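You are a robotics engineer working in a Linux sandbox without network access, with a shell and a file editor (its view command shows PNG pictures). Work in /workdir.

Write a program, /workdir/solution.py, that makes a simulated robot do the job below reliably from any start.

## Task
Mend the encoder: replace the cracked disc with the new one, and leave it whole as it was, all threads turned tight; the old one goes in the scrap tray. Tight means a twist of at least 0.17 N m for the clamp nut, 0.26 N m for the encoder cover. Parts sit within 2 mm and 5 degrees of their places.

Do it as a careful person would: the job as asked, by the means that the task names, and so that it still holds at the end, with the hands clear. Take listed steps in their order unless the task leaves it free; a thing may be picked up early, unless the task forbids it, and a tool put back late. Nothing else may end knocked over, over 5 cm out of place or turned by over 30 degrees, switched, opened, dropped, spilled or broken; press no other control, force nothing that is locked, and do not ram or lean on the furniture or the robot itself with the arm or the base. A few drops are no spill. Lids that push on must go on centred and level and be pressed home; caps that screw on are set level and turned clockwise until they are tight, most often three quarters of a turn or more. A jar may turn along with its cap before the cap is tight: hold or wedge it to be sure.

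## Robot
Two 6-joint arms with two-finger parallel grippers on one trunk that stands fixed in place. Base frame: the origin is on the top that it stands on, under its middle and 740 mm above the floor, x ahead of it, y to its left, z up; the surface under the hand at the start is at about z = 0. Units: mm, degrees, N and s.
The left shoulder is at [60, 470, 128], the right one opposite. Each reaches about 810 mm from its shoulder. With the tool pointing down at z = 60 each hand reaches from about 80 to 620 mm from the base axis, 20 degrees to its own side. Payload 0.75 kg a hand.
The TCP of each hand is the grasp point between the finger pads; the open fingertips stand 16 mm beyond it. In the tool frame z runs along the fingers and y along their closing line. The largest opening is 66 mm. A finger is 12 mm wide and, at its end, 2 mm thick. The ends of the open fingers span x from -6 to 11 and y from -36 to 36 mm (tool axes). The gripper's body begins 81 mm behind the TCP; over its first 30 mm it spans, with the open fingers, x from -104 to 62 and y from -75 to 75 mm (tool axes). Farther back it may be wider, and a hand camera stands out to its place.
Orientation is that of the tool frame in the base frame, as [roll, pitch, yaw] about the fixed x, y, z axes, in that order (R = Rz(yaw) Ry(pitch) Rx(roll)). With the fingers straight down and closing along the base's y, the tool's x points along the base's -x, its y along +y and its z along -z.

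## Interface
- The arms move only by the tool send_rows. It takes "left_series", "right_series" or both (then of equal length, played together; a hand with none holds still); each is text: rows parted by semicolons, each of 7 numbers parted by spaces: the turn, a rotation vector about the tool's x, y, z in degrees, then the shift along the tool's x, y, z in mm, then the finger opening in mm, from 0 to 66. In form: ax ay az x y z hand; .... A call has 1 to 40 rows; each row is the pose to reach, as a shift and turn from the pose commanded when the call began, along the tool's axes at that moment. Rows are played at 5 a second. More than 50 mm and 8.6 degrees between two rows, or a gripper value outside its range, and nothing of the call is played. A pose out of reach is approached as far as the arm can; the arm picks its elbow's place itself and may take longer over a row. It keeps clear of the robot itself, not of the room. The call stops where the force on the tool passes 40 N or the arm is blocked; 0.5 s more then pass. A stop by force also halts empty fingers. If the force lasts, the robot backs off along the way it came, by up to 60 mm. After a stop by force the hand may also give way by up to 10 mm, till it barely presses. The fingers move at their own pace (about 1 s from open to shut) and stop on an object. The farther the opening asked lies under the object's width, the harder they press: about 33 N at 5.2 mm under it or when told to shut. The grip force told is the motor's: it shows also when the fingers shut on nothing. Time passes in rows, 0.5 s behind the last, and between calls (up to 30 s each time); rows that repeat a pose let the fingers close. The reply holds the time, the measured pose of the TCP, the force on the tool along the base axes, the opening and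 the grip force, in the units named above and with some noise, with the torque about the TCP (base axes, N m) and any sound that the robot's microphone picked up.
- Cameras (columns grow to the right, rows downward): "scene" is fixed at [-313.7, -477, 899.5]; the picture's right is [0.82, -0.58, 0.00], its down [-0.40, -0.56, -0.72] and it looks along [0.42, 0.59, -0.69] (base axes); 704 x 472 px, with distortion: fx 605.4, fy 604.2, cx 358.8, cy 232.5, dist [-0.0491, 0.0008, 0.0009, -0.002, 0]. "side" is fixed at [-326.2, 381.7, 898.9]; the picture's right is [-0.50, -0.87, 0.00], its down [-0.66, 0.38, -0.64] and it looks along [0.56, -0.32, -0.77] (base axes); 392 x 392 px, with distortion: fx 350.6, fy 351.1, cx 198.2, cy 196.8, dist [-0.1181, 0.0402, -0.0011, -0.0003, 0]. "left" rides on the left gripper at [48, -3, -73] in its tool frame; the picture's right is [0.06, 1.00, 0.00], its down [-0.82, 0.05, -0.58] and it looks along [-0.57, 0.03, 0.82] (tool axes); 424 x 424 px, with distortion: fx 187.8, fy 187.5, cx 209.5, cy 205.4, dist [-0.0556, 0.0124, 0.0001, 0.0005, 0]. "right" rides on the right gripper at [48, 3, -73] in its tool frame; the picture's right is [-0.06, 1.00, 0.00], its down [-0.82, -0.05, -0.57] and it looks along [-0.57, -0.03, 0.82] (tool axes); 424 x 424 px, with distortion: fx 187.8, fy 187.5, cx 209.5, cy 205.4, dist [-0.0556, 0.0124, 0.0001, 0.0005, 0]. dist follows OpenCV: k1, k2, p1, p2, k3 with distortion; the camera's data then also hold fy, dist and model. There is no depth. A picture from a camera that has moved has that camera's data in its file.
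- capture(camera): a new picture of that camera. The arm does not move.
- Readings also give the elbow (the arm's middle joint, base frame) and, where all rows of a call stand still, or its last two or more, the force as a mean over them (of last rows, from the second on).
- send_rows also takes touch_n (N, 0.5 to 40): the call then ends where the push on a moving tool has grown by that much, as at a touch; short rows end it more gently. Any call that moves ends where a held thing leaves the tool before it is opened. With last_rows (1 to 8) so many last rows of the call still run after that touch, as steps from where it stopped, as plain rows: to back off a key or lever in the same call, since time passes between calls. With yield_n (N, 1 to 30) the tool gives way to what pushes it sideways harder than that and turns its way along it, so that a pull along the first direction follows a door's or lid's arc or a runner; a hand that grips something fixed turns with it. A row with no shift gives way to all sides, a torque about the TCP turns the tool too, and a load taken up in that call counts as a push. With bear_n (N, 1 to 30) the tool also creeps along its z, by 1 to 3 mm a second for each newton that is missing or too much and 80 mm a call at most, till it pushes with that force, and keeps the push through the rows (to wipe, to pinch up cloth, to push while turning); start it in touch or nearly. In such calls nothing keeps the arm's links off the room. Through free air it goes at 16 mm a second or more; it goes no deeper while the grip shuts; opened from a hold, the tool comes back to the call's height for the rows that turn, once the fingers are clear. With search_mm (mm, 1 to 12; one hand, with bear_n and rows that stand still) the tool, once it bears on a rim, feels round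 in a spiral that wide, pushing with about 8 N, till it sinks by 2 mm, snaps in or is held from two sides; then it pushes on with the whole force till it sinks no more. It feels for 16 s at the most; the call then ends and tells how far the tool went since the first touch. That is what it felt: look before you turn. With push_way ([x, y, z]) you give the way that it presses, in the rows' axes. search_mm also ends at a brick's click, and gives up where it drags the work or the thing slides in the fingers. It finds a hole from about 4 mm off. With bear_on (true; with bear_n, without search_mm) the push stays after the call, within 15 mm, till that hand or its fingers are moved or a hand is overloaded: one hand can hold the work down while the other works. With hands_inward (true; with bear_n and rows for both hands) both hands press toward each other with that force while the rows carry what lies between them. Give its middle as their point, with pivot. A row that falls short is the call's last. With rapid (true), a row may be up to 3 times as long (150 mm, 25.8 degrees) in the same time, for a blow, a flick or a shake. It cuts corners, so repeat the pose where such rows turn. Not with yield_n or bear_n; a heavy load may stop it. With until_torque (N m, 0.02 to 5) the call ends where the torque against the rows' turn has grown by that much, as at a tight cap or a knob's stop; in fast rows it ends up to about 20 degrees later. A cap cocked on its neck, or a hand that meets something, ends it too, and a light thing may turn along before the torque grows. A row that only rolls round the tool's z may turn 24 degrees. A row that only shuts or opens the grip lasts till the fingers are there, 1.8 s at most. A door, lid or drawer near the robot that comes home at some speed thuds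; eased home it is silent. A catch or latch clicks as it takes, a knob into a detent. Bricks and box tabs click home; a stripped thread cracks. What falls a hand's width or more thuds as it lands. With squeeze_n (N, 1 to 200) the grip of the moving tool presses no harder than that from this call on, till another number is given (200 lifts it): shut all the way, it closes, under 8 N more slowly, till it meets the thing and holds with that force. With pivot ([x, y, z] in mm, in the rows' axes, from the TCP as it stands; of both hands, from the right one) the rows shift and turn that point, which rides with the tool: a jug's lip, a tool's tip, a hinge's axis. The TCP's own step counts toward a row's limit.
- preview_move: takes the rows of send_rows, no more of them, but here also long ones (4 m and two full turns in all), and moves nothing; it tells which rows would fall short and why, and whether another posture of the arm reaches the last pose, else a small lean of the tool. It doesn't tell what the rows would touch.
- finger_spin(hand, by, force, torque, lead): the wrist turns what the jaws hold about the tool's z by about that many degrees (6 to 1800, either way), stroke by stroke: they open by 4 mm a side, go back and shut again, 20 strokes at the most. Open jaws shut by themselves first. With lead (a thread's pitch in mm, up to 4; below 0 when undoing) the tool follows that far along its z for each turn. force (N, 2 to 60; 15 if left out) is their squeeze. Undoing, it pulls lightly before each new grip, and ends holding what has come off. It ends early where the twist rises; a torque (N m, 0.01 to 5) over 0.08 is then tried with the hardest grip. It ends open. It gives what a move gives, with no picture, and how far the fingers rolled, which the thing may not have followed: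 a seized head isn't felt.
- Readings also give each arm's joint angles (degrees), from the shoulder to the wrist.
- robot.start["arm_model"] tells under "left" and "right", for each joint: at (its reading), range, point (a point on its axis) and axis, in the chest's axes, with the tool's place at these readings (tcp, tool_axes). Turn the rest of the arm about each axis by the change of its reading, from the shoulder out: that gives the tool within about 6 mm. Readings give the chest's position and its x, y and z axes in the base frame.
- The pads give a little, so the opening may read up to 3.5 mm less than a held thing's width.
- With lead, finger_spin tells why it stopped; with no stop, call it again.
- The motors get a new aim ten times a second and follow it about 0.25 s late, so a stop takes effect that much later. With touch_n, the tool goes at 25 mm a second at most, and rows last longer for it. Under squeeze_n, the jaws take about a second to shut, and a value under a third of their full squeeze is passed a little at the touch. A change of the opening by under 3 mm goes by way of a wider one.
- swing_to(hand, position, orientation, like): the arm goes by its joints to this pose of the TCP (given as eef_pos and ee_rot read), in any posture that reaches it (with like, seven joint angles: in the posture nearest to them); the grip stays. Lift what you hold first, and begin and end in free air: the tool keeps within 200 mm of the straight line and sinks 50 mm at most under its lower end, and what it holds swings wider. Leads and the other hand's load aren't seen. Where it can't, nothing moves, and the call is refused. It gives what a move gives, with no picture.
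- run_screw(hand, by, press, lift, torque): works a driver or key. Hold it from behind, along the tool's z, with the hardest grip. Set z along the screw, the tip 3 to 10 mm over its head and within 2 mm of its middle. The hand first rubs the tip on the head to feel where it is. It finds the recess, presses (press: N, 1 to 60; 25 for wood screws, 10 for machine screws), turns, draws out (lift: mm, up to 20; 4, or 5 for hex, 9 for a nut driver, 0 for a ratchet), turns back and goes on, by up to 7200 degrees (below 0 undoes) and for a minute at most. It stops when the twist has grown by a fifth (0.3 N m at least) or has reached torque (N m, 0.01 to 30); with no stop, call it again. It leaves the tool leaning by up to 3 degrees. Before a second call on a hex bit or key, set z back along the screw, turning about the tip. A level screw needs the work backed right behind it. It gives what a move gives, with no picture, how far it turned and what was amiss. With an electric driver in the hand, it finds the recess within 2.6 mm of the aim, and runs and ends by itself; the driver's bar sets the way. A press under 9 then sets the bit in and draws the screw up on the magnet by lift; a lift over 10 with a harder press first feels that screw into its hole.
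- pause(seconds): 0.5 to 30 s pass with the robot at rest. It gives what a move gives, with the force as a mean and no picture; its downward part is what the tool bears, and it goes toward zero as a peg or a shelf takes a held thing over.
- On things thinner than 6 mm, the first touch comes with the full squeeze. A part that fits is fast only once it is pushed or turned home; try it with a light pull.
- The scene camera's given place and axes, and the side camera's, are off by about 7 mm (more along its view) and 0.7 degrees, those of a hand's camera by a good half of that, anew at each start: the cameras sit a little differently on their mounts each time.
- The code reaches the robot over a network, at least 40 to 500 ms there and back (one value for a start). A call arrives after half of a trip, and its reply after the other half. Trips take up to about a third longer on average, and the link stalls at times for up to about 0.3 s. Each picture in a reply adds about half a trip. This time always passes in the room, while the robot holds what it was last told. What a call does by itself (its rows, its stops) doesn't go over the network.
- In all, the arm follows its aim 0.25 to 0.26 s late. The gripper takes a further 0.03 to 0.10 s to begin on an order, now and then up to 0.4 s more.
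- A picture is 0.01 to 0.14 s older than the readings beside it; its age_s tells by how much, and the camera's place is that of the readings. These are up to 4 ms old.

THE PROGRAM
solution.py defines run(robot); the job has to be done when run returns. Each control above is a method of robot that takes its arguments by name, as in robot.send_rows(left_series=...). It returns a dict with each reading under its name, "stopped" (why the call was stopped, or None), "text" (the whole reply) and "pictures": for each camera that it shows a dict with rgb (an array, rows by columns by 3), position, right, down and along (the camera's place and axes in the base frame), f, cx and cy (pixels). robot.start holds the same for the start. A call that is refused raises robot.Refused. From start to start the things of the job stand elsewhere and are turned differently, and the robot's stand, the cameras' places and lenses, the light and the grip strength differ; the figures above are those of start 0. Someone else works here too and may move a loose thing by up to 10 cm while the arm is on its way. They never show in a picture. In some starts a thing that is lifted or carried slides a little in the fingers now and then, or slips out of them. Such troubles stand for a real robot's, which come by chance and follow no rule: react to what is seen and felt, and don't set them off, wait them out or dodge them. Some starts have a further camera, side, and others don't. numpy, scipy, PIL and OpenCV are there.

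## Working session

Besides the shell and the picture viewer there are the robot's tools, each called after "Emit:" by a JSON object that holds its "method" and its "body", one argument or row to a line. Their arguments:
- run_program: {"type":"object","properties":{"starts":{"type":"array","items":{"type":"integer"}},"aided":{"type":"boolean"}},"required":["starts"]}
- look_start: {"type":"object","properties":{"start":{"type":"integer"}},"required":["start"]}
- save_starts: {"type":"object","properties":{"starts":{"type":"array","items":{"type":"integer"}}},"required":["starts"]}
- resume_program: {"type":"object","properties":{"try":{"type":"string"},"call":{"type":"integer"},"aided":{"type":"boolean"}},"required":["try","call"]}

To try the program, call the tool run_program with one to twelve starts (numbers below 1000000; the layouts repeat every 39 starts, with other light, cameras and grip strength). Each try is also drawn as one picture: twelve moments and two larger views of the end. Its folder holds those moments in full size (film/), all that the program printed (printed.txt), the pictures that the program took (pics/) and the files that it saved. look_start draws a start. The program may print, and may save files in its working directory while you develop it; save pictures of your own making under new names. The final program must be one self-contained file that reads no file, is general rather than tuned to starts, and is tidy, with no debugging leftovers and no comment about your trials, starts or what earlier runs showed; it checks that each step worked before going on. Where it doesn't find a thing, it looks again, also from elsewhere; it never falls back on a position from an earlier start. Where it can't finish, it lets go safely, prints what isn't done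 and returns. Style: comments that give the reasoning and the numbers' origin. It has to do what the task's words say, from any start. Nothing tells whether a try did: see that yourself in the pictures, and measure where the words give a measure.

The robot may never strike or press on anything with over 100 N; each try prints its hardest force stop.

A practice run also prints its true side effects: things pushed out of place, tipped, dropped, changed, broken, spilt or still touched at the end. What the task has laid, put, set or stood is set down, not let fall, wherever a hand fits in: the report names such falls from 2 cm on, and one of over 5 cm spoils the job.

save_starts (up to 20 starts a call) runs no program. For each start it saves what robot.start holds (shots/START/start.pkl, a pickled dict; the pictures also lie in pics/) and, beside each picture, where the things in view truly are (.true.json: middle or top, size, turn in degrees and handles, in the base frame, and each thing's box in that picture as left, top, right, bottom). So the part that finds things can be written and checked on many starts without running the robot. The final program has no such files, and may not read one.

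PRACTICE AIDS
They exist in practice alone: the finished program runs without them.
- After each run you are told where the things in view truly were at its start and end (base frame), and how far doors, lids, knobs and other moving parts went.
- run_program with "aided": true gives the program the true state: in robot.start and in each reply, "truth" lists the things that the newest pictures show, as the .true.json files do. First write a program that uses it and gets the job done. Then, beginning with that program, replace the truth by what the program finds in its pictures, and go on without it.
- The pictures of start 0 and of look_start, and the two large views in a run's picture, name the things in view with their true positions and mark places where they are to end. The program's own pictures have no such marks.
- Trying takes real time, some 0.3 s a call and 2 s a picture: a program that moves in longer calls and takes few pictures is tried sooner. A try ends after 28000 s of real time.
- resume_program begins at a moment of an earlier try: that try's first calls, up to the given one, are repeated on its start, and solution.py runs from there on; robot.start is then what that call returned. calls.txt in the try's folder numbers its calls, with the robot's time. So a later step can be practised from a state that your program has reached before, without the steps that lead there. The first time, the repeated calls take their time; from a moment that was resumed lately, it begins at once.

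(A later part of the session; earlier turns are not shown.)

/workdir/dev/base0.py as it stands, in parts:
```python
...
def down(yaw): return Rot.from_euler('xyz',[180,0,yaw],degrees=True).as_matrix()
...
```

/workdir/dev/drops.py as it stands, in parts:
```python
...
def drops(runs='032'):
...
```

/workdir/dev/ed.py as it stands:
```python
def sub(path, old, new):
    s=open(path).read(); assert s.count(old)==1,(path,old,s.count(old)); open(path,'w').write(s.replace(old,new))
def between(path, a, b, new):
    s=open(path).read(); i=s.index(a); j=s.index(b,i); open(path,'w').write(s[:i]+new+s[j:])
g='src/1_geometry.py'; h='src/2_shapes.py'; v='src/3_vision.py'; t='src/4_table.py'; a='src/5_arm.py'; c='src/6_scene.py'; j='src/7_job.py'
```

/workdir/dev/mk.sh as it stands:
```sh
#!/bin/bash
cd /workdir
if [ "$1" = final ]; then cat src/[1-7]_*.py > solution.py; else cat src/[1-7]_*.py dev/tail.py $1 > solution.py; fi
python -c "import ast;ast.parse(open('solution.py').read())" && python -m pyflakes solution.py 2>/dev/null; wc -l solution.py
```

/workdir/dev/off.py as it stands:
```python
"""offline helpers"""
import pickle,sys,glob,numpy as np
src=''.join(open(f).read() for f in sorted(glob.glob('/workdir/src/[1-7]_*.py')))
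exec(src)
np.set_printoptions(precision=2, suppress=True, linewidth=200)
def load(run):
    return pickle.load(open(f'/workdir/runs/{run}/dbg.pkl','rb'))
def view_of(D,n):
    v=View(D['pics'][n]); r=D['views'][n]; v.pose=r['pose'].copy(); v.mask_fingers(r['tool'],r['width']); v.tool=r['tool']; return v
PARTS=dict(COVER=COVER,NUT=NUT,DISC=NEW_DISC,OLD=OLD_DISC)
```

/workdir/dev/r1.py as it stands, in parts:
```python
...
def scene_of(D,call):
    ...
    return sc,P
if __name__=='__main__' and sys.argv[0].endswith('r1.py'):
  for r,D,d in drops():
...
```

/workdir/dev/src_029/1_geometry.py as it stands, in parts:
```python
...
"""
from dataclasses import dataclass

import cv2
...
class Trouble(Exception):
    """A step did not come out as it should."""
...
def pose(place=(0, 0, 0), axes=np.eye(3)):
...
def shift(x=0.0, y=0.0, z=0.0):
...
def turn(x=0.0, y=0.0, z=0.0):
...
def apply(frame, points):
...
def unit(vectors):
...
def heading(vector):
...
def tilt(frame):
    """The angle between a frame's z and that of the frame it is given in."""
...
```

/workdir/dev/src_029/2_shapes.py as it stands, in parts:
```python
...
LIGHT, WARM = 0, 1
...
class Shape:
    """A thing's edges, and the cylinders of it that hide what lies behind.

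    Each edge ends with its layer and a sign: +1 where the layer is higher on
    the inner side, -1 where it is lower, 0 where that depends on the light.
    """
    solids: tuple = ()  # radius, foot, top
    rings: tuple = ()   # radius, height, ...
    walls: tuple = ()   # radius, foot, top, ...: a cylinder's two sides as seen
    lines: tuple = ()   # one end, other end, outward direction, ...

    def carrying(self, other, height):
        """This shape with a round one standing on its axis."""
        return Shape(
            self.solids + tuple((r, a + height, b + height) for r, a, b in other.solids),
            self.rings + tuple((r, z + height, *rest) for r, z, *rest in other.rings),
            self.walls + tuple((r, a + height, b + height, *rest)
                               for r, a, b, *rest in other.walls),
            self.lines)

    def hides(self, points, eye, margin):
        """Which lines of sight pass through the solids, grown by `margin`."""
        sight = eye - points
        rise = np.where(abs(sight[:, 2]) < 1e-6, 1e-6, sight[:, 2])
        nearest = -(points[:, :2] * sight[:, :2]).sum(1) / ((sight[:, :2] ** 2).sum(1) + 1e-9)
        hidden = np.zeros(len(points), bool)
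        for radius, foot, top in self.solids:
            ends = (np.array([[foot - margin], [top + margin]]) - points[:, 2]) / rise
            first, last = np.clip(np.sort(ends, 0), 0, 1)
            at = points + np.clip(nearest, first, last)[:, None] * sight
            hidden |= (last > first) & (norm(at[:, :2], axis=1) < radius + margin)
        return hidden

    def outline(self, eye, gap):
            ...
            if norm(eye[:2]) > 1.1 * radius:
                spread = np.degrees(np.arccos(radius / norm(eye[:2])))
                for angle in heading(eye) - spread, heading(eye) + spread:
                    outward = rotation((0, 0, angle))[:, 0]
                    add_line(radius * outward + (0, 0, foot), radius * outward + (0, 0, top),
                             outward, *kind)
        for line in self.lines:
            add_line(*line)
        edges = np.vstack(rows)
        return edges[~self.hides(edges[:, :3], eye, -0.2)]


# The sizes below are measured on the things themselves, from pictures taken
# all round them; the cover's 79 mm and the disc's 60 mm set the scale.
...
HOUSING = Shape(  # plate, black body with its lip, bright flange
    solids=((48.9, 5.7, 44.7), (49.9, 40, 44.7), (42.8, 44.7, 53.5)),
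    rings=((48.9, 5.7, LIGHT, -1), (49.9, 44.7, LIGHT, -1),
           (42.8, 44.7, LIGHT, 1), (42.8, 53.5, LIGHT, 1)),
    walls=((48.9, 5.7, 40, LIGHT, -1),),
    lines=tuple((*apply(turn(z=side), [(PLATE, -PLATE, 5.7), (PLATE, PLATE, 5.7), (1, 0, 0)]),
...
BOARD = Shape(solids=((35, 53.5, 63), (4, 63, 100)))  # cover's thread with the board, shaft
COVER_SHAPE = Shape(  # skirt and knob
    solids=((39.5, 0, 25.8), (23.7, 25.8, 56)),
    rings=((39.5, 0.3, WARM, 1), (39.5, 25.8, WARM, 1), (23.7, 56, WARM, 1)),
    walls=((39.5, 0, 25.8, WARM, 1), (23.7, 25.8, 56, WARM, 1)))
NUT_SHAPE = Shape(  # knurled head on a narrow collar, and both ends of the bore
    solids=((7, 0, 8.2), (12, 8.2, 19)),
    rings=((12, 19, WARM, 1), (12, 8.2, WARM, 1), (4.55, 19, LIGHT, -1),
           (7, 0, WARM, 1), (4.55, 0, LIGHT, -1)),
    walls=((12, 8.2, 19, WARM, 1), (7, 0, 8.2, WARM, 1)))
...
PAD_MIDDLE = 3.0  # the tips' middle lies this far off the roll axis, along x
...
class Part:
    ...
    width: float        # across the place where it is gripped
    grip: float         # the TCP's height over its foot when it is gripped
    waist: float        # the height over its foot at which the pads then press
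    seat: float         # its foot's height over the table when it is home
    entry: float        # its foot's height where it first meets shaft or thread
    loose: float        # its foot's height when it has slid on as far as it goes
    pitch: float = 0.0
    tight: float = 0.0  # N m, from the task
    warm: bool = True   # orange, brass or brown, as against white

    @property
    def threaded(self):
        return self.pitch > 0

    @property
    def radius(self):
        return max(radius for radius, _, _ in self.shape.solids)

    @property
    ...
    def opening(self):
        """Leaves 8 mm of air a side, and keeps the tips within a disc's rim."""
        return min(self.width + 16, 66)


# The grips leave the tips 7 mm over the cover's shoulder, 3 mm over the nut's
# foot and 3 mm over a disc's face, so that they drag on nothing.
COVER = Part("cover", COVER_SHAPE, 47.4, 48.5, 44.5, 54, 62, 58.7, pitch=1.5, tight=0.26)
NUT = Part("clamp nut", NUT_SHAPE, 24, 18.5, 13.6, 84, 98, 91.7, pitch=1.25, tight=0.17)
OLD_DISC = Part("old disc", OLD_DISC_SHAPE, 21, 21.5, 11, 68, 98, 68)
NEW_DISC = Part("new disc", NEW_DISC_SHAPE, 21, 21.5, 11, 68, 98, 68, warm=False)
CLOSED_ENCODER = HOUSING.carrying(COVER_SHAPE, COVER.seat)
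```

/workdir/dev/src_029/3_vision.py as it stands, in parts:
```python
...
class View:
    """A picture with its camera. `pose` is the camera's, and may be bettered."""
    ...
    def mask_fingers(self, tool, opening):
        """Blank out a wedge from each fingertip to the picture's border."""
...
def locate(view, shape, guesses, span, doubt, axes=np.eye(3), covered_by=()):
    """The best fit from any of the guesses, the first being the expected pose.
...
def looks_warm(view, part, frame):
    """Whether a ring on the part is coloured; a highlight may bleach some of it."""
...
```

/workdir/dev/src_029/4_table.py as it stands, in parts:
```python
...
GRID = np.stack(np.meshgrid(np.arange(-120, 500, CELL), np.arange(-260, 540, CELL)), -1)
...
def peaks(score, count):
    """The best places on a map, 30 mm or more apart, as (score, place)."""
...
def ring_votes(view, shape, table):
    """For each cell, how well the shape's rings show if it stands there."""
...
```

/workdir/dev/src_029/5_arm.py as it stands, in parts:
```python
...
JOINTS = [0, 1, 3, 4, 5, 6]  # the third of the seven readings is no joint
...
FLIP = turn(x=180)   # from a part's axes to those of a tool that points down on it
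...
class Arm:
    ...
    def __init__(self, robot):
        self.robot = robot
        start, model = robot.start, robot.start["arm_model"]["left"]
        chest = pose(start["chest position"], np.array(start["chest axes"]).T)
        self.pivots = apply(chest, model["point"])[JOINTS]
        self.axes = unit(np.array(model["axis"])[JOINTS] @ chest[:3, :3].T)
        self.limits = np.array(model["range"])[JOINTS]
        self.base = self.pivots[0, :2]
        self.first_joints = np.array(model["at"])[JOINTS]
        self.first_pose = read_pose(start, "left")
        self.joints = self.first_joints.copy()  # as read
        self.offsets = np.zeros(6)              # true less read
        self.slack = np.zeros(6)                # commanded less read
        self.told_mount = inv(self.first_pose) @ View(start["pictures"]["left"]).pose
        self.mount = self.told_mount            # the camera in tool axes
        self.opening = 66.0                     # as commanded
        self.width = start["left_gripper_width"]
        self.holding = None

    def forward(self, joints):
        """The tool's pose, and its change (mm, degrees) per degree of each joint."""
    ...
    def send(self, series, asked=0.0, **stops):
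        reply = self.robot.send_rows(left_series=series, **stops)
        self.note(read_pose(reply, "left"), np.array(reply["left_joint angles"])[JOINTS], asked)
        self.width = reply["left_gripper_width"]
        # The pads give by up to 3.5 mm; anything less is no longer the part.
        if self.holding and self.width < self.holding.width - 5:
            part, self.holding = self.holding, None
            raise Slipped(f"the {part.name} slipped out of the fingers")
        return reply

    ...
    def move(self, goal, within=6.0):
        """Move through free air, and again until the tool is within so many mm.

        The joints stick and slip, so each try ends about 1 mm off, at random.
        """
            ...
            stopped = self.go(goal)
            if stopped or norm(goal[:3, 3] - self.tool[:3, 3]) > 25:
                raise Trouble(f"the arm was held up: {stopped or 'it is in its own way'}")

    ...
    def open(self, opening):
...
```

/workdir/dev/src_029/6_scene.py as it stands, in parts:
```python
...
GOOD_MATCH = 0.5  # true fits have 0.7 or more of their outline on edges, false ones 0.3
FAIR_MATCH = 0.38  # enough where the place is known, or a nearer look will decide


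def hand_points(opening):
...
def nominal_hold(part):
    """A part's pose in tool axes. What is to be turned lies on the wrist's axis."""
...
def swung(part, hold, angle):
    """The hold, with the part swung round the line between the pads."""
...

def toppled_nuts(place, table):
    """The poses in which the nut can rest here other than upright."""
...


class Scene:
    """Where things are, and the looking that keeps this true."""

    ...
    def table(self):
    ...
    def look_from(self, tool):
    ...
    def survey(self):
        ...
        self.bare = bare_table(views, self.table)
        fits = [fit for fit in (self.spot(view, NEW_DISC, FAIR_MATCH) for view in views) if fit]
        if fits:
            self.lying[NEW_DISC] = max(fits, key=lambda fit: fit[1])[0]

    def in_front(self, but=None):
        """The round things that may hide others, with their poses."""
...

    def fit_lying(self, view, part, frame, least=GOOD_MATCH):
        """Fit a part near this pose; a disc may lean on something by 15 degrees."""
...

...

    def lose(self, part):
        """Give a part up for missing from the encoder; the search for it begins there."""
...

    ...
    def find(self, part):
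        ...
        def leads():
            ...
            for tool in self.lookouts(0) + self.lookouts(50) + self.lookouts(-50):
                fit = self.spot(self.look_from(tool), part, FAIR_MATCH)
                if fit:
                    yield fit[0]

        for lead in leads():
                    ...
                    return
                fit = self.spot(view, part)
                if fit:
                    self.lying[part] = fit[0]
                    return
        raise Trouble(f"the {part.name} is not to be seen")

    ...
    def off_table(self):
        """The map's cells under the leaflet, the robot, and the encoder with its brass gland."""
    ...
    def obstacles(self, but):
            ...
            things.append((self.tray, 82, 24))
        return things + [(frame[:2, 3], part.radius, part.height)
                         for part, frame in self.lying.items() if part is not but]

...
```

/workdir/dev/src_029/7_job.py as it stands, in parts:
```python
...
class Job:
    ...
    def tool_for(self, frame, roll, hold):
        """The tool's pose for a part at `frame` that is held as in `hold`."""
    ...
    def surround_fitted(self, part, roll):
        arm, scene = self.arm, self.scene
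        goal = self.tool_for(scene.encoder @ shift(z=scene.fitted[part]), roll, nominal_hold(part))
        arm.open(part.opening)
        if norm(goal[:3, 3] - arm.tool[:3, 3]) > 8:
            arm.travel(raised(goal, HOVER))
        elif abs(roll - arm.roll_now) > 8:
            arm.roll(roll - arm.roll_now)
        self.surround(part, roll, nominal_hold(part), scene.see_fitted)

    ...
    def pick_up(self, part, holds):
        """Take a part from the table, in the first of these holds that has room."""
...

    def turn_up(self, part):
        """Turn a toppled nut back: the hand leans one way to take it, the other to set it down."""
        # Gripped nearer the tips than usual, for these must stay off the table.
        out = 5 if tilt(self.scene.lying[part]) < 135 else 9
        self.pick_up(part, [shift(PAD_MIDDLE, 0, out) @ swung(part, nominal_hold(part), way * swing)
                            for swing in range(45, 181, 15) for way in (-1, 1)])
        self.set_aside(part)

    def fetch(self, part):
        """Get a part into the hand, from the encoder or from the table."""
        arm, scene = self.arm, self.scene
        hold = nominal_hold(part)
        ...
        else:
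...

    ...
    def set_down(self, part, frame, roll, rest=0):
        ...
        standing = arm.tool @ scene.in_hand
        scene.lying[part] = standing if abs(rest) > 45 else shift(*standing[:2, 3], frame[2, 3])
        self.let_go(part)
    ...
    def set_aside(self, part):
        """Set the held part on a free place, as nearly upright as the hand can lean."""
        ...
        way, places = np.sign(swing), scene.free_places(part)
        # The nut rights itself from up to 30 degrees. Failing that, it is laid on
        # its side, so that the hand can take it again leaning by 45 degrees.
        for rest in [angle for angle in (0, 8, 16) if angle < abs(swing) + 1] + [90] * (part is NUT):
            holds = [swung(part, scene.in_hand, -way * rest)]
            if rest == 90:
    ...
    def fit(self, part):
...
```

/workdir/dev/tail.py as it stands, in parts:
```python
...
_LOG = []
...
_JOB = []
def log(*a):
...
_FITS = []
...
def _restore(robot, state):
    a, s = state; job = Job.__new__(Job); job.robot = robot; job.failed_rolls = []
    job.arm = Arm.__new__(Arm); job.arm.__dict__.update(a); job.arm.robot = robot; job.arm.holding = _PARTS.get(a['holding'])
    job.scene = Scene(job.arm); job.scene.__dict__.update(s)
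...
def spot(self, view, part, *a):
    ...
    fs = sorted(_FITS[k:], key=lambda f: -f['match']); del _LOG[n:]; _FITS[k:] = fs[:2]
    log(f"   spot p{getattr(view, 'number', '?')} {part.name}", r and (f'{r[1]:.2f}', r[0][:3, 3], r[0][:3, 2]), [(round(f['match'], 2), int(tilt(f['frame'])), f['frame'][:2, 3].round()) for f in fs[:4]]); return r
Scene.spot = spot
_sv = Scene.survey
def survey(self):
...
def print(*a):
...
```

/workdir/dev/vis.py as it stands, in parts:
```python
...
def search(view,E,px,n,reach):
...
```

View /tmp/m.png

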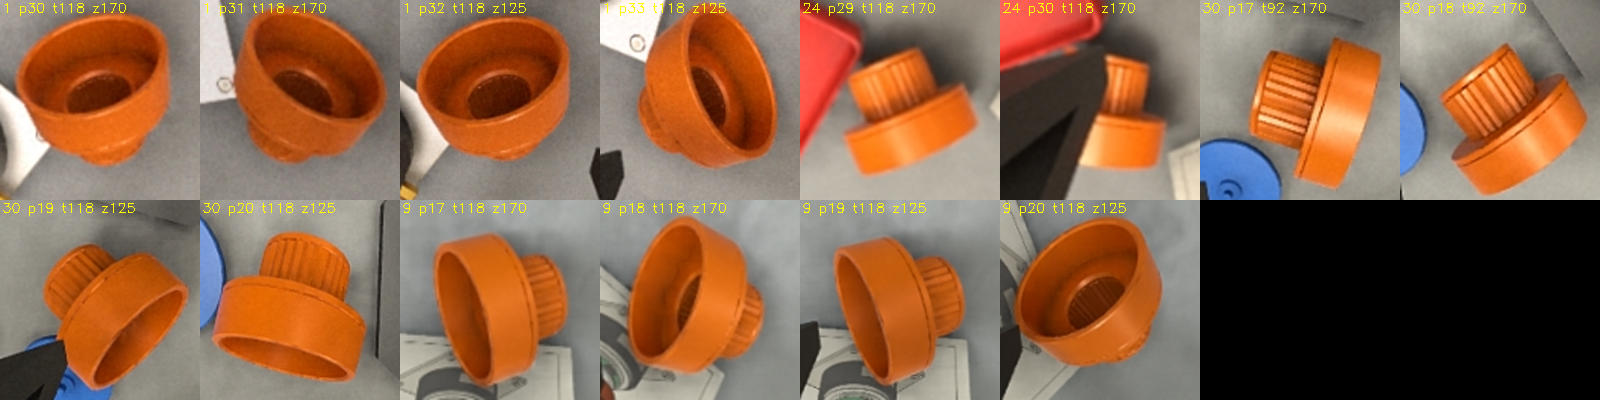

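```bash
cd /workdir && cat > dev/r2.py <<'E'
exec(open('dev/off.py').read())
import re,os
def cases(key,name):
    out=[]
    for f in sorted(glob.glob('runs/02[689]_start*/log.txt')+glob.glob('runs/032_start*/log.txt')):
        r=f.split('/')[1]; t=None; want=[]
        for l in open(f):
            m=re.search(r'truth '+key+r' (\[.*?\]) tilt (\d+)',l)
            if m: t=int(m.group(2))
            m=re.search(r'fit p(\d+) fit_lying '+name,l)
            if m: want.append((int(m.group(1)),t))
        if not want: continue
        D=load(r)
        for n,t in dict(want).items():
            fs=[x for x in D['fits'] if x['pic']==n and x['name']==name and x['who']=='fit_lying']
            if fs: out.append(dict(run=r,pic=n,tilt=t,frame=fs[0]['frame'],guess=fs[0]['guess'],match=fs[0]['match'],picture=D['pics'][n],rec=D['views'][n]))
    return out
pickle.dump(cases('clamp nut','NUT'),open('/tmp/nutcases.pkl','wb'))
E
python dev/r2.py; cat > dev/r3.py <<'E'
exec(open('dev/off.py').read())
C=pickle.load(open('/tmp/nutcases.pkl','rb'))
def vo(c):
    v=View(c['picture']); r=c['rec']; v.pose=r['pose'].copy(); v.mask_fingers(r['tool'],r['width']); return v
S2=Shape(NUT_SHAPE.solids,((12, 19, WARM, 1), (12, 8.2, WARM, 1), (4.55, 19, LIGHT, -1), (4.55, 0, LIGHT, -1)),NUT_SHAPE.walls)
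res={}
for c in C:
    if c['tilt'] not in (0,1,180,179) or 45<tilt(c['guess'])<135: continue
    v=vo(c); g=c['guess']; mid=apply(g,(0,0,9.5)); up=shift(*mid)@shift(z=-9.5); dn=shift(*mid)@FLIP@shift(z=-9.5)
    d=norm(v.pose[:3,3]-mid); row=[]
    for S in NUT_SHAPE,S2:
        for f in up,dn:
            fr,m=locate(v,S,[f],(6,6,8),(10,10,4,1,1,.01)); row+=[m]
    res.setdefault((c['tilt']>90,d<115),[]).append(row)
    if c['tilt']>90 or row[3]>row[2]-.05: print(c['run'],c['pic'],c['tilt'],round(d),np.array(row))
for k,r in res.items():
    r=np.array(r); print(k,len(r),r.mean(0),np.percentile(r[:,0]-r[:,1],[0,5,50,95,100]),np.percentile(r[:,2]-r[:,3],[0,5,50,95,100]))
E
python dev/r3.py
```

```text
028_start19 47 0 138 [0.56 0.32 0.56 0.55]
029_start38 50 0 133 [0. 0. 0. 0.]
032_start1 54 180 138 [0.4  0.61 0.4  0.75]
032_start1 56 180 140 [0.42 0.65 0.42 0.77]
032_start1 58 180 138 [0.43 0.64 0.43 0.77]
032_start1 60 180 138 [0.46 0.62 0.46 0.66]
032_start1 62 180 137 [0.48 0.65 0.48 0.75]
032_start1 64 180 138 [0.37 0.58 0.37 0.74]
032_start1 66 180 138 [0.59 0.6  0.59 0.77]
032_start1 67 180 101 [0.61 0.64 0.61 0.75]
032_start1 69 180 139 [0.19 0.62 0.22 0.58]
032_start1 70 180 101 [0.41 0.59 0.46 0.51]
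032_start1 79 0 138 [0. 0. 0. 0.]
032_start13 38 180 139 [0.56 0.61 0.56 0.7 ]
032_start13 39 180 99 [0.62 0.6  0.62 0.65]
032_start13 41 180 142 [0.64 0.61 0.64 0.71]
032_start13 42 180 99 [0.4  0.5  0.4  0.55]
032_start13 44 180 141 [0.24 0.55 0.53 0.62]
032_start13 45 180 100 [0.3  0.54 0.44 0.6 ]
032_start13 53 0 144 [0.34 0.29 0.34 0.38]
032_start13 67 180 139 [0.61 0.59 0.61 0.74]
032_start13 68 180 100 [0.59 0.63 0.59 0.77]
032_start13 70 180 140 [0.44 0.61 0.44 0.74]
032_start13 72 180 138 [0.51 0.56 0.51 0.69]
032_start13 73 180 97 [0.56 0.68 0.56 0.75]
032_start13 75 180 138 [0.47 0.59 0.47 0.69]
032_start13 77 180 141 [0.55 0.66 0.55 0.78]
032_start13 78 180 97 [0.56 0.57 0.56 0.65]
032_start13 79 180 103 [0.53 0.61 0.53 0.71]
032_start13 81 180 141 [0.59 0.61 0.59 0.75]
032_start13 82 180 99 [0.58 0.63 0.58 0.72]
032_start13 84 180 138 [0.51 0.64 0.51 0.78]
032_start13 85 180 98 [0.65 0.65 0.65 0.7 ]
032_start13 86 180 103 [0.43 0.61 0.43 0.66]
032_start13 88 180 138 [0.63 0.57 0.63 0.68]
032_start13 89 180 100 [0.55 0.47 0.55 0.56]
(False, np.False_) 52 [0.7  0.4  0.7  0.51] [0.   0.12 0.32 0.43 0.46] [-0.04  0.01  0.19  0.36  0.39]
(False, np.True_) 25 [0.78 0.48 0.78 0.59] [0.2  0.22 0.31 0.36 0.36] [0.08 0.1  0.18 0.25 0.27]
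(True, np.False_) 19 [0.48 0.61 0.5  0.72] [-0.42 -0.32 -0.13  0.03  0.05] [-0.37 -0.36 -0.22 -0.07 -0.05]
(True, np.True_) 13 [0.52 0.59 0.54 0.66] [-0.24 -0.21 -0.05  0.05  0.08] [-0.23 -0.21 -0.14 -0.03 -0.01]
```

```bash
cd /workdir && cat > /tmp/e.py <<'E'
exec(open('dev/ed.py').read())
sub(g,"from dataclasses import dataclass\n","from dataclasses import dataclass, replace\n")
sub(h,'''    lines: tuple = ()   # one end, other end, outward direction, ...
''','''    lines: tuple = ()   # one end, other end, outward direction, ...
    plain: bool = False  # whether to leave out colour edges with the thing itself behind them
''')
sub(h,'''    def hides(self, points, eye, margin):''','''    def lowest(self, frame):
        """The height of its lowest point at this pose."""
        return frame[2, 3] + min(z * frame[2, 2] - radius * norm(frame[2, :2])
                                 for radius, *ends in self.solids for z in ends)

    def hides(self, points, eye, margin):''')
sub(h,'''        edges = np.vstack(rows)
''','''        edges = np.vstack(rows)
        if self.plain:
            beyond = edges[:, :3] + edges[:, 6:9] + 100 * unit(edges[:, :3] - eye)
            edges = edges[(edges[:, 9] != WARM) | ~self.hides(beyond, eye, -0.2)]
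''')
sub(h,'''    warm: bool = True   # orange, brass or brown, as against white
''','''    warm: bool = True   # orange, brass or brown, as against white
    rests: tuple = ()   # the tilts at which it can lie when it has toppled
''')
sub(h,'''        return min(self.width + 16, 66)
''','''        return min(self.width + 16, 66)

    def middle(self, frame):
        return apply(frame, (0, 0, self.height / 2))

    def resting(self, place, table, angle=0, bearing=0):
        """Its pose on the table with its middle at this place, tilted toward a bearing."""
        frame = shift(*place) @ turn(z=bearing) @ turn(y=angle) @ shift(z=-self.height / 2)
        return shift(z=table - self.shape.lowest(frame)) @ frame
''')
sub(h,'''COVER = Part("cover", COVER_SHAPE, 47.4, 48.5, 44.5, 54, 62, 58.7, pitch=1.5, tight=0.26)
NUT = Part("clamp nut", NUT_SHAPE, 24, 18.5, 13.6, 84, 98, 91.7, pitch=1.25, tight=0.17)
''','''# Toppled, a part lies on its wide cylinder, on the edges of both, or on its head.
COVER = Part("cover", COVER_SHAPE, 47.4, 48.5, 44.5, 54, 62, 58.7,
             pitch=1.5, tight=0.26, rests=(90, 117.6, 180))
NUT = Part("clamp nut", NUT_SHAPE, 24, 18.5, 13.6, 84, 98, 91.7,
           pitch=1.25, tight=0.17, rests=(58.6, 90, 180))
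''')
E
python /tmp/e.py && cat > dev/r4.py <<'E'
exec(open('dev/r1.py').read().split("if __name__=='__main__' and sys.argv[0].endswith('r1")[0])
import time
def hyps(sc,v,part,place,plain=True):
    S=replace(part.shape,plain=plain); out=[]
    for ang in (0,)+part.rests:
        n=int(part.radius) if 0<ang<180 else 1; best=None
        for b in np.arange(n)*360/n:
            g=part.resting(place,sc.table,ang,b); sp=max(6,.65*part.radius)
            f,m=locate(v,S,[g],(sp,sp,6),(sp*1.5,sp*1.5,4,1,1,12 if n>1 else .01),covered_by=sc.in_front()+[(HOUSING,sc.encoder)])
            if best is None or m>best[1]: best=f,m,ang
        out.append(best)
    return out
if sys.argv[0].endswith('r4.py'):
  for r,D,d in drops():
    sc,P=scene_of(D,d['call']); part=P[d['part']]; v=view_of(D,d['pic'])
    if d['truth']['tilt']<20 and d['z']!=170: continue
    votes=ring_votes(v,part.shape,sc.table); votes[sc.off_table()]=-1
    t=time.time(); s=''
    for vote,p in peaks(votes,3):
        H=hyps(sc,v,part,p); f=max(H,key=lambda h:h[1])
        s+=f" | {np.array([h[1] for h in H])} d{norm(part.middle(f[0])[:2]-d['truth']['centre'][:2]):.0f} b{heading(f[0][:,2]):.0f} {'W' if looks_warm(v,part,f[0]) else '-'}"
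    print(r[9:],d['part'][:5],d['pic'],d['z'],d['truth']['tilt'],s,round(time.time()-t,1))
E
python dev/r4.py
```

```text
1 cover 20 170 0  | [1.   0.24 0.3  0.35] d3 b142 W | [0. 0. 0. 0.] d224 b0 W | [1.   0.26 0.36 0.18] d3 b142 W 5.0
1 cover 21 170 0  | [1.   0.25 0.3  0.31] d3 b177 W | [1.   0.25 0.27 0.09] d3 b177 W | [1.   0.24 0.33 0.21] d3 b178 W 6.9
1 cover 30 170 118  | [0.31 0.32 0.99 0.25] d2 b-35 W | [0.31 0.33 1.   0.27] d2 b-35 W | [0.18 0.26 0.43 0.36] d15 b-149 W 7.0
1 cover 31 170 118  | [0.25 0.35 0.99 0.3 ] d2 b-34 W | [0.23 0.36 0.99 0.2 ] d2 b-34 W | [0.14 0.27 0.35 0.25] d24 b153 W 7.3
1 cover 32 125 118  | [0.32 0.31 0.99 0.33] d2 b-35 W | [0.35 0.29 0.99 0.36] d2 b-35 W | [0.23 0.31 0.99 0.33] d2 b-35 W 14.5
1 cover 33 125 118  | [0.28 0.34 0.99 0.26] d2 b-35 W | [0.27 0.31 0.99 0.27] d2 b-35 W | [0.07 0.2  0.2  0.05] d60 b-166 - 12.5
1 clamp 45 170 180  | [0.56 0.42 0.42 0.61] d3 b45 - | [0. 0. 0. 0.] d246 b0 W | [0. 0. 0. 0.] d233 b0 W 0.5
1 clamp 46 170 180  | [0.78 0.59 0.51 0.88] d3 b160 W | [0.37 0.35 0.34 0.39] d149 b-81 W | [0.29 0.33 0.47 0.16] d108 b119 - 1.0
1 clamp 47 95 180  | [0.62 0.61 0.44 0.57] d3 b122 W | [0.45 0.47 0.59 0.38] d370 b-93 W | [0. 0. 0. 0.] d300 b0 W 0.8
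1 clamp 48 95 180  | [0.73 0.47 0.44 0.8 ] d3 b9 W | [0.26 0.29 0.26 0.26] d104 b-29 W | [0.14 0.22 0.26 0.16] d95 b-92 - 1.2
13 clamp 32 170 180  | [0.52 0.36 0.36 0.49] d10 b-108 - | [0.   0.46 0.48 0.35] d178 b37 W | [0.24 0.33 0.36 0.21] d40 b-92 - 1.0
13 clamp 33 170 180  | [0.77 0.58 0.54 0.88] d10 b-102 W | [0.27 0.48 0.37 0.28] d42 b-148 W | [0.38 0.34 0.33 0.17] d172 b-122 W 1.0
13 clamp 34 95 180  | [0.56 0.61 0.5  0.65] d11 b-102 W | [0.21 0.31 0.39 0.27] d40 b89 W | [0.07 0.13 0.11 0.06] d58 b-91 - 1.2
13 clamp 35 95 180  | [0.61 0.51 0.44 0.81] d10 b-51 W | [0.29 0.48 0.5  0.33] d49 b-88 W | [0.22 0.35 0.3  0.19] d157 b33 W 1.2
13 clamp 59 170 180  | [0.67 0.6  0.43 0.84] d9 b-38 W | [0. 0. 0. 0.] d221 b0 W | [0. 0. 0. 0.] d226 b0 W 0.5
13 clamp 60 170 180  | [0.81 0.67 0.48 1.  ] d8 b65 W | [0.36 0.37 0.24 0.34] d177 b91 - | [0.24 0.17 0.15 0.24] d313 b-100 - 1.0
13 clamp 61 95 180  | [0.69 0.52 0.47 0.78] d8 b-141 W | [0.21 0.24 0.22 0.18] d86 b60 - | [0.09 0.25 0.22 0.16] d319 b-121 W 1.1
13 clamp 62 95 180  | [0.69 0.51 0.4  0.78] d8 b-99 W | [0.24 0.36 0.22 0.2 ] d125 b-31 - | [0.12 0.25 0.17 0.1 ] d124 b-33 - 1.2
20 cover 17 170 0  | [0.87 0.27 0.41 0.37] d15 b14 W | [0.19 0.83 0.45 0.31] d292 b-3 - | [0. 0. 0. 0.] d217 b0 W 3.7
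20 cover 18 170 0  | [1.   0.26 0.33 0.3 ] d17 b71 W | [0.25 0.52 0.46 0.33] d293 b-90 W | [0.26 0.52 0.46 0.32] d293 b-90 W 4.5
20 clamp 143 170 58  | [0.35 0.72 0.48 0.34] d15 b-87 W | [0.27 0.45 0.55 0.24] d106 b62 W | [0. 0. 0. 0.] d165 b0 W 0.7
20 clamp 144 170 58  | [0.25 0.87 0.5  0.5 ] d15 b-87 W | [0. 0. 0. 0.] d157 b0 W | [0.28 0.33 0.23 0.23] d201 b60 - 0.8
20 clamp 145 95 58  | [0.48 0.67 0.43 0.44] d15 b-86 W | [0.35 0.37 0.73 0.52] d111 b178 - | [0.36 0.44 0.48 0.39] d287 b-121 W 1.1
20 clamp 146 95 58  | [0.34 0.8  0.4  0.27] d16 b-85 W | [0.1  0.16 0.18 0.1 ] d127 b-151 - | [0.   0.46 0.52 0.62] d110 b-42 W 1.0
24 cover 20 170 0  | [1.   0.26 0.39 0.28] d9 b-122 W | [0.   0.55 0.48 0.  ] d189 b10 W | [1.   0.25 0.36 0.23] d9 b-122 W 5.1
24 cover 21 170 0  | [1.   0.26 0.33 0.19] d10 b-124 W | [1.   0.25 0.27 0.23] d10 b-123 W | [1.   0.24 0.29 0.23] d10 b-126 W 6.5
24 cover 29 170 118  | [0.17 0.5  0.72 0.31] d11 b142 W | [0.19 0.35 0.36 0.23] d20 b-63 W | [0.24 0.48 0.73 0.3 ] d85 b-170 - 4.9
24 cover 30 170 118  | [0.18 0.31 0.24 0.16] d126 b175 W | [0.43 0.5  0.68 0.38] d11 b141 W | [0.06 0.25 0.24 0.14] d111 b-95 W 5.3
30 cover 17 170 92  | [0.27 0.92 0.43 0.29] d8 b-140 W | [0.17 0.31 0.34 0.11] d16 b-129 W | [0.14 0.92 0.45 0.27] d8 b-140 W 6.2
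30 cover 18 170 92  | [0.28 0.9  0.53 0.35] d8 b-140 W | [0.18 0.9  0.35 0.08] d8 b-140 W | [0.28 0.9  0.56 0.35] d8 b-140 W 6.3
30 cover 19 125 118  | [0.31 0.47 0.97 0.15] d8 b-157 W | [0.29 0.46 0.97 0.18] d8 b-157 W | [0.3  0.37 0.97 0.16] d8 b-157 W 9.5
30 cover 20 125 118  | [0.24 0.33 0.96 0.2 ] d8 b-157 W | [0.25 0.33 0.96 0.2 ] d8 b-157 W | [0.21 0.31 0.95 0.22] d8 b-157 W 12.9
30 clamp 32 170 58  | [0.44 0.77 0.48 0.5 ] d12 b174 W | [0.31 0.43 0.39 0.35] d285 b4 W | [0.22 0.37 0.35 0.34] d351 b89 W 1.1
30 clamp 33 170 58  | [0.42 0.8  0.41 0.46] d12 b172 W | [0.29 0.53 0.53 0.26] d132 b-150 W | [0.23 0.43 0.44 0.24] d160 b28 W 1.1
30 clamp 34 95 58  | [0.25 0.89 0.5  0.51] d12 b168 W | [0.27 0.37 0.41 0.25] d280 b-121 W | [0. 0. 0. 0.] d166 b0 W 0.8
30 clamp 35 95 58  | [0.47 0.83 0.36 0.4 ] d11 b172 W | [0.13 0.22 0.22 0.24] d207 b125 W | [0. 0. 0. 0.] d134 b0 W 0.8
32 cover 22 170 0  | [0.96 0.25 0.38 0.34] d2 b87 W | [0.96 0.27 0.38 0.23] d2 b87 W | [0.21 0.46 0.58 0.23] d322 b78 W 5.4
32 cover 23 170 0  | [1.   0.25 0.36 0.33] d1 b95 W | [0.   0.1  0.07 0.  ] d241 b159 W | [0.23 0.4  0.41 0.28] d325 b-32 W 4.2
32 cover 34 170 0  | [1.   0.25 0.35 0.3 ] d2 b94 W | [0.39 0.42 0.45 0.27] d327 b83 W | [1.   0.24 0.35 0.23] d2 b94 W 5.2
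32 cover 35 170 0  | [1.   0.25 0.34 0.25] d0 b37 W | [0.   0.03 0.02 0.02] d203 b0 W | [0.23 0.36 0.42 0.18] d335 b-44 W 4.1
6 clamp 32 170 58  | [0.66 0.81 0.44 0.29] d10 b70 W | [0.26 0.4  0.42 0.3 ] d564 b-121 - | [0. 0. 0. 0.] d151 b0 W 0.7
6 clamp 33 170 58  | [0.44 0.91 0.5  0.45] d11 b77 W | [0.08 0.24 0.35 0.21] d169 b-147 - | [0.37 0.35 0.25 0.37] d59 b108 - 1.0
6 clamp 34 95 58  | [0.62 0.8  0.47 0.59] d11 b77 W | [0. 0. 0. 0.] d196 b0 W | [0.   0.41 0.33 0.5 ] d126 b-54 W 0.6
6 clamp 35 95 58  | [0.39 0.85 0.54 0.34] d12 b74 W | [0.37 0.36 0.42 0.31] d167 b-117 - | [0.05 0.12 0.13 0.04] d58 b-89 - 1.2
7 cover 17 170 0  | [1.   0.27 0.34 0.33] d15 b105 W | [0.99 0.25 0.35 0.23] d15 b105 W | [0.21 0.17 0.21 0.24] d11 b-132 W 6.7
7 cover 18 170 0  | [0.94 0.26 0.36 0.35] d13 b169 W | [0.29 0.58 0.48 0.38] d321 b-88 W | [0.27 0.57 0.5  0.38] d323 b1 W 4.5
7 cover 29 170 0  | [1.   0.24 0.31 0.32] d17 b90 W | [0. 0. 0. 0.] d219 b0 W | [0.13 0.26 0.3  0.13] d345 b-96 W 3.8
7 cover 30 170 0  | [0.89 0.26 0.38 0.37] d15 b154 W | [0.31 0.42 0.53 0.33] d258 b40 W | [0.33 0.41 0.44 0.33] d285 b-105 W 4.4
9 cover 17 170 118  | [0.32 0.38 0.96 0.25] d9 b91 W | [0.32 0.38 0.97 0.25] d9 b91 W | [0.32 0.36 0.96 0.23] d9 b91 W 7.3
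9 cover 18 170 118  | [0.15 0.35 1.   0.2 ] d9 b91 W | [0.2  0.36 1.   0.18] d9 b91 W | [0.2  0.35 0.99 0.25] d9 b91 W 6.7
9 cover 19 125 118  | [0.31 0.38 0.97 0.25] d9 b91 W | [0.29 0.39 0.97 0.25] d9 b91 W | [0.25 0.39 0.98 0.25] d9 b91 W 14.7
9 cover 20 125 118  | [0.3  0.32 0.99 0.27] d9 b91 W | [0.29 0.32 0.99 0.32] d9 b91 W | [0.13 0.26 0.42 0.25] d9 b92 W 14.6
```

```bash
cd /workdir && cat > /tmp/e.py <<'E'
exec(open('dev/ed.py').read())
between(h,'''    def resting(self, place''','''

# The grips leave''','''    def resting_poses(self, place, table):
        """The ways in which it can lie on the table with its middle at this place."""
        poses = []
        for angle in (0, *self.rests):
            # Bearings so close that its edges lie within 3 mm of one of them.
            count = max(1, int(self.radius * np.sin(np.radians(angle))))
            for bearing in np.arange(count) * 360 / count:
                frame = shift(*place) @ turn(z=bearing) @ turn(y=angle) @ shift(z=-self.height / 2)
                poses.append(shift(z=table - self.shape.lowest(frame)) @ frame)
        return poses
''')
# arm: force guard
sub(a,'''        self.holding = None

    def forward''','''        self.push = 0.0                         # N, upward on the tool
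        self.holding = None

    def forward''')
sub(a,'''        self.width = reply["left_gripper_width"]
        # The pads''','''        self.width, self.push = reply["left_gripper_width"], reply["left_contact_force"][2]
        # The pads''')
sub(a,'''            if stopped or norm(goal[:3, 3] - self.tool[:3, 3]) > 25:
                raise Trouble(f"the arm was held up: {stopped or 'it is in its own way'}")''',
'''            # In free air, friction shows as an upward push of 5 N at most.
            if stopped or self.push > 15 or norm(goal[:3, 3] - self.tool[:3, 3]) > 25:
                raise Trouble(f"the arm was held up: {stopped or 'something is in its way'}")''')
# scene
between(c,'def toppled_nuts','class Scene','')
sub(c,'''FAIR_MATCH = 0.38  # enough where the place is known, or a nearer look will decide
''','''FAIR_MATCH = 0.38  # enough where the place is known, or a nearer look will decide
SURE_MATCH = 0.85  # no other pose need be tried
''')
between(c,'    def fit_lying(','    def lose(','''    def fit_lying(self, view, part, frame, span):
        """Fit a loose part within `span` of this pose; returns the pose and its match."""
        on_side = 45 < tilt(frame) < 135
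        guesses, doubt = [frame], (1, 1, 12 if on_side else 0.01)
        if not part.threaded:  # a disc may lean on something by 15 degrees
            doubt = 8, 8, 0.01
            guesses += [shift(*frame[:2, 3], self.table + 6) @ turn(z=angle) @ turn(x=11)
                        @ turn(z=-angle) for angle in range(0, 360, 60)]
        hiding = self.in_front() + [(HOUSING, self.encoder), (ARM_FOOT, shift(*self.arm.base))]
        frame, match = locate(view, replace(part.shape, plain=part.threaded), guesses, (span, span, 8),
                              (span + 4, span + 4, 4, *doubt), covered_by=hiding)
        taken = [(self.encoder[:2, 3], 64)] + [(at[:2, 3], other.radius)
                                               for other, at in self.lying.items() if other is not part]
        if (any(norm(part.middle(frame)[:2] - place) < radius for place, radius in taken)
                or looks_warm(view, part, frame) != part.warm):
            return frame, 0.0
        # Of so many poses on its side, one may fit fairly well by chance.
        return frame, match - 0.1 * on_side

    def best_fit(self, view, part, places, known):
        """The best fit of a part, in its known pose or lying anyhow near these places."""
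        fits = [(None, 0.0)]
        if known is not None:
            frame, match = self.fit_lying(view, part, known, 6)
            if match > SURE_MATCH:
                return frame, match
            # From above, only its bore tells which end of the nut is up: a change
            # of mind needs a clearly better fit.
            fits.append((frame, match + 0.06 * (match > GOOD_MATCH)))
        fits += [self.fit_lying(view, part, frame, 0.65 * part.radius if part.rests else 6)
                 for place in places for frame in part.resting_poses(place, self.table)]
        return max(fits, key=lambda fit: fit[1])

    def see_lying(self, view, part):
        known = self.lying[part]
        frame, match = self.best_fit(view, part, [part.middle(known)[:2]], known)
        if match < GOOD_MATCH:
            raise Trouble(f"the {part.name} is no longer where it was")
        self.lying[part] = frame
        if tilt(inv(known) @ frame) > 25:
            raise Trouble(f"the {part.name} doesn't lie as it seemed to")
        return frame

    def spot(self, view, part, known=None):
        """The best fit of a part anywhere on the table in this view."""
        votes = ring_votes(view, part.shape, self.table)
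        votes[self.off_table()] = -1
        for other, frame in self.lying.items():
            if other is not part:
                votes[norm(GRID - frame[:2, 3], axis=2) < other.radius] = -1
        return self.best_fit(view, part, [place for vote, place in peaks(votes, 3) if vote > 0.1], known)

''')
sub(c,'''        fits = [fit for fit in (self.spot(view, NEW_DISC, FAIR_MATCH) for view in views) if fit]
        if fits:
            self.lying[NEW_DISC] = max(fits, key=lambda fit: fit[1])[0]
''','''        frame, match = max((self.spot(view, NEW_DISC) for view in views), key=lambda fit: fit[1])
        if match > FAIR_MATCH:
            self.lying[NEW_DISC] = frame
''')
sub(c,'''                fit = self.spot(self.look_from(tool), part, FAIR_MATCH)
                if fit:
                    yield fit[0]
''','''                frame, match = self.spot(self.look_from(tool), part)
                if match > FAIR_MATCH:
                    yield frame
''')
sub(c,'''                fit = self.spot(view, part)
                if fit:
                    self.lying[part] = fit[0]
                    return
''','''                frame, match = self.spot(view, part, lead)
                if match > GOOD_MATCH:
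                    self.lying[part] = frame
                    return
''')
sub(h,'''COVER_SHAPE = Shape(''','''ARM_FOOT = Shape(solids=((104, 0, 10),))  # an eight-sided plate
COVER_SHAPE = Shape(''')
sub(c,'''        return things + [(frame[:2, 3], part.radius, part.height)
                         for part, frame in self.lying.items() if part is not but]''','''        return things + [(frame[:2, 3], part.radius, part.height)
                         for part, frame in self.lying.items() if part is not but]''')
# job
between(j,'    def turn_up(','    def fetch(','''    def turn_up(self, part):
        """Turn a toppled part back: the hand leans one way to take it, the other to set it down."""
        # Where it lies low it is gripped near the tips, for these must stay off the table.
        waist = apply(self.scene.lying[part], (0, 0, part.waist))[2] - self.scene.table
        out = shift(PAD_MIDDLE, 0, np.clip(17 - waist, 0, 9))
        most = 90 if part is COVER else 180  # beyond that, the skirt is in the way
        self.pick_up(part, [out @ swung(part, nominal_hold(part), way * swing)
                            for swing in range(30, most + 1, 15) for way in (-1, 1)])
        self.set_aside(part)

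''')
sub(j,'''        arm, scene = self.arm, self.scene

        def goal():
            return self.tool_for(frame, roll, swung(part, scene.in_hand, -rest))
''','''        arm, scene = self.arm, self.scene
        floor = part.shape.lowest(frame)

        def goal():
            tool = self.tool_for(frame, roll, swung(part, scene.in_hand, -rest))
            return shift(z=floor - part.shape.lowest(tool @ scene.in_hand)) @ tool
''')
sub(j,"else shift(*standing[:2, 3], frame[2, 3])","else shift(*standing[:2, 3], floor)")
sub(j,'''        # The nut rights itself from up to 30 degrees. Failing that, it is laid on
        # its side, so that the hand can take it again leaning by 45 degrees.
        for rest in [angle for angle in (0, 8, 16) if angle < abs(swing) + 1] + [90] * (part is NUT):
''','''        # The cover rights itself from up to 58 degrees, the nut from 30. Failing that, the
        # nut is laid on its side, so that the hand can take it again leaning by 45 degrees.
        most = min(abs(swing), 40 if part is COVER else 16)
        for rest in [*np.arange(0, most + 1, 8)] + [90] * (part is NUT):
''')
E
python /tmp/e.py && python - <<'E'
exec(open('/workdir/dev/ed.py').read())
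sub('/workdir/dev/tail.py','''r and (f'{r[1]:.2f}', r[0][:3, 3], r[0][:3, 2])''','''r[0] is not None and (f'{r[1]:.2f}', r[0][:3, 3], r[0][:3, 2])''')
sub('/workdir/dev/tail.py','''_sv = Scene.survey''','''_sl = Scene.see_lying
def see_lying(self, view, part):
    n, k = len(_LOG), len(_FITS)
    try:
        return _sl(self, view, part)
    finally:
        fs = sorted(_FITS[k + 1:], key=lambda f: -f['match']); del _LOG[n + 1:]; _FITS[k + 1:] = fs[:1]
        if fs: log('      others', [(round(f['match'], 2), int(tilt(f['frame'])), f['frame'][:2, 3].round()) for f in fs[:3]])
Scene.see_lying = see_lying
_sv = Scene.survey''')
sub('/workdir/dev/tail.py',"job.arm.robot = robot;","job.arm.robot = robot; job.arm.push = 0;")
E
dev/mk.sh; cat > dev/r5.py <<'E'
exec(open('dev/r1.py').read().split("if __name__=='__main__' and sys.argv[0].endswith('r1")[0])
C=pickle.load(open('/tmp/nutcases.pkl','rb'))
def vo(c):
    v=View(c['picture']); r=c['rec']; v.pose=r['pose'].copy(); v.mask_fingers(r['tool'],r['width']); return v
res={}
for c in C:
    if c['tilt'] is None: continue
    v=vo(c); g=c['guess']; d=norm(v.pose[:3,3]-g[:3,3])
    sc=Scene(type('A',(),dict(holding=None,base=np.array([60.,470])))()); sc.stand=shift(1000,0,0); sc.encoder=sc.stand; sc.fitted={}
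    fits=[sc.fit_lying(v,NUT,f,7.8) for f in NUT.resting_poses(NUT.middle(g)[:2],0)]
    row=[max(m for f,m in fits if abs(tilt(f)-a)<12) for a in (0,58.6,90,180)]
    k=int(np.argmin(abs(np.array([0,58.6,90,180])-c['tilt']))); others=max(row[:k]+row[k+1:])
    res.setdefault((k,int(d>115)+int(d>170)),[]).append(row+[row[k]-others])
    if row[k]<others+.03: print(c['run'],c['pic'],c['tilt'],round(d),np.array(row), 'old',round(c['match'],2))
for k,r in sorted(res.items()):
    r=np.array(r); print(k,len(r),np.median(r,0),np.percentile(r[:,k[0]],[0,5,25]),np.percentile(r[:,4],[0,5,25,50]))
E
python dev/r5.py
```

```text
1747 solution.py
028_start22 29 2 146 [0.66 0.46 0.23 0.65] old 0.66
029_start38 50 0 142 [0. 0. 0. 0.] old 0.0
032_start1 79 0 147 [0. 0. 0. 0.] old 0.0
032_start13 49 90 152 [0.39 0.73 0.62 0.46] old 0.57
032_start13 53 0 153 [0.   0.18 0.15 0.  ] old 0.34
032_start13 82 180 108 [0.67 0.43 0.38 0.68] old 0.59
032_start6 40 58 139 [0.61 0.6  0.33 0.63] old 0.4
(0, 0) 32 [0.88 0.4  0.42 0.63 0.26] [0.82 0.83 0.85] [0.17 0.19 0.23 0.26]
(0, 1) 67 [0.72 0.46 0.28 0.4  0.2 ] [0.   0.58 0.66] [-0.18  0.03  0.14  0.2 ]
(1, 0) 2 [0.33 0.56 0.36 0.3  0.1 ] [0.56 0.56 0.56] [0.1 0.1 0.1 0.1]
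(1, 1) 19 [0.39 0.69 0.33 0.38 0.24] [0.56 0.58 0.66] [-0.02  0.07  0.19  0.24]
(2, 0) 2 [0.3  0.46 0.66 0.37 0.2 ] [0.64 0.64 0.65] [0.19 0.19 0.19 0.2 ]
(2, 1) 4 [0.49 0.51 0.7  0.53 0.1 ] [0.62 0.63 0.67] [-0.11 -0.08  0.04  0.1 ]
(3, 0) 13 [0.47 0.47 0.35 0.7  0.22] [0.57 0.6  0.69] [0.01 0.03 0.2  0.22]
(3, 1) 19 [0.54 0.42 0.32 0.74 0.18] [0.58 0.61 0.69] [0.06 0.06 0.11 0.18]
```

```bash
cd /workdir && cat > dev/res.py <<'E'
"""res.py 'RUN:CALL:python statements using job' ... : build a solution that goes on from whichever snapshot fits"""
import sys,pickle,base64,zlib,subprocess
S=[]
for arg in sys.argv[1:]:
    run,call,body=arg.split(':',2)
    D=pickle.load(open(f'/workdir/runs/{run}/dbg.pkl','rb'))
    if int(call) not in D['snap']: sys.exit(run+str(sorted(D['snap'])))
    S.append((D['snap'][int(call)],body))
b=base64.b64encode(zlib.compress(pickle.dumps(S))).decode()
open('/workdir/dev/x_res.py','w').write(f'''
import base64, zlib
def _run(robot):
    q = np.array(robot._r.pause(seconds=0.5)["left_joint angles"])[JOINTS]
    state, body = min(pickle.loads(zlib.decompress(base64.b64decode("{b}"))), key=lambda s: norm(s[0][0]['joints'] - q))
    job = _restore(robot, state); arm, scene = job.arm, job.scene
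    _JOB.append(job)
    exec(body, globals(), locals())
''')
subprocess.run(['/workdir/dev/mk.sh','dev/x_res.py'])
E
N='print(job.attempt(job.take_off, NUT))'; C='print(job.attempt(job.take_off, COVER))'
python dev/res.py "032_start6:139:$N" "032_start30:143:$N" "032_start20:423:$N" "032_start1:201:$N" "032_start13:148:$N" "032_start1:119:$C" "032_start9:58:$C" "032_start24:117:$C" "032_start30:72:$C"
```

```text
1755 solution.py
```

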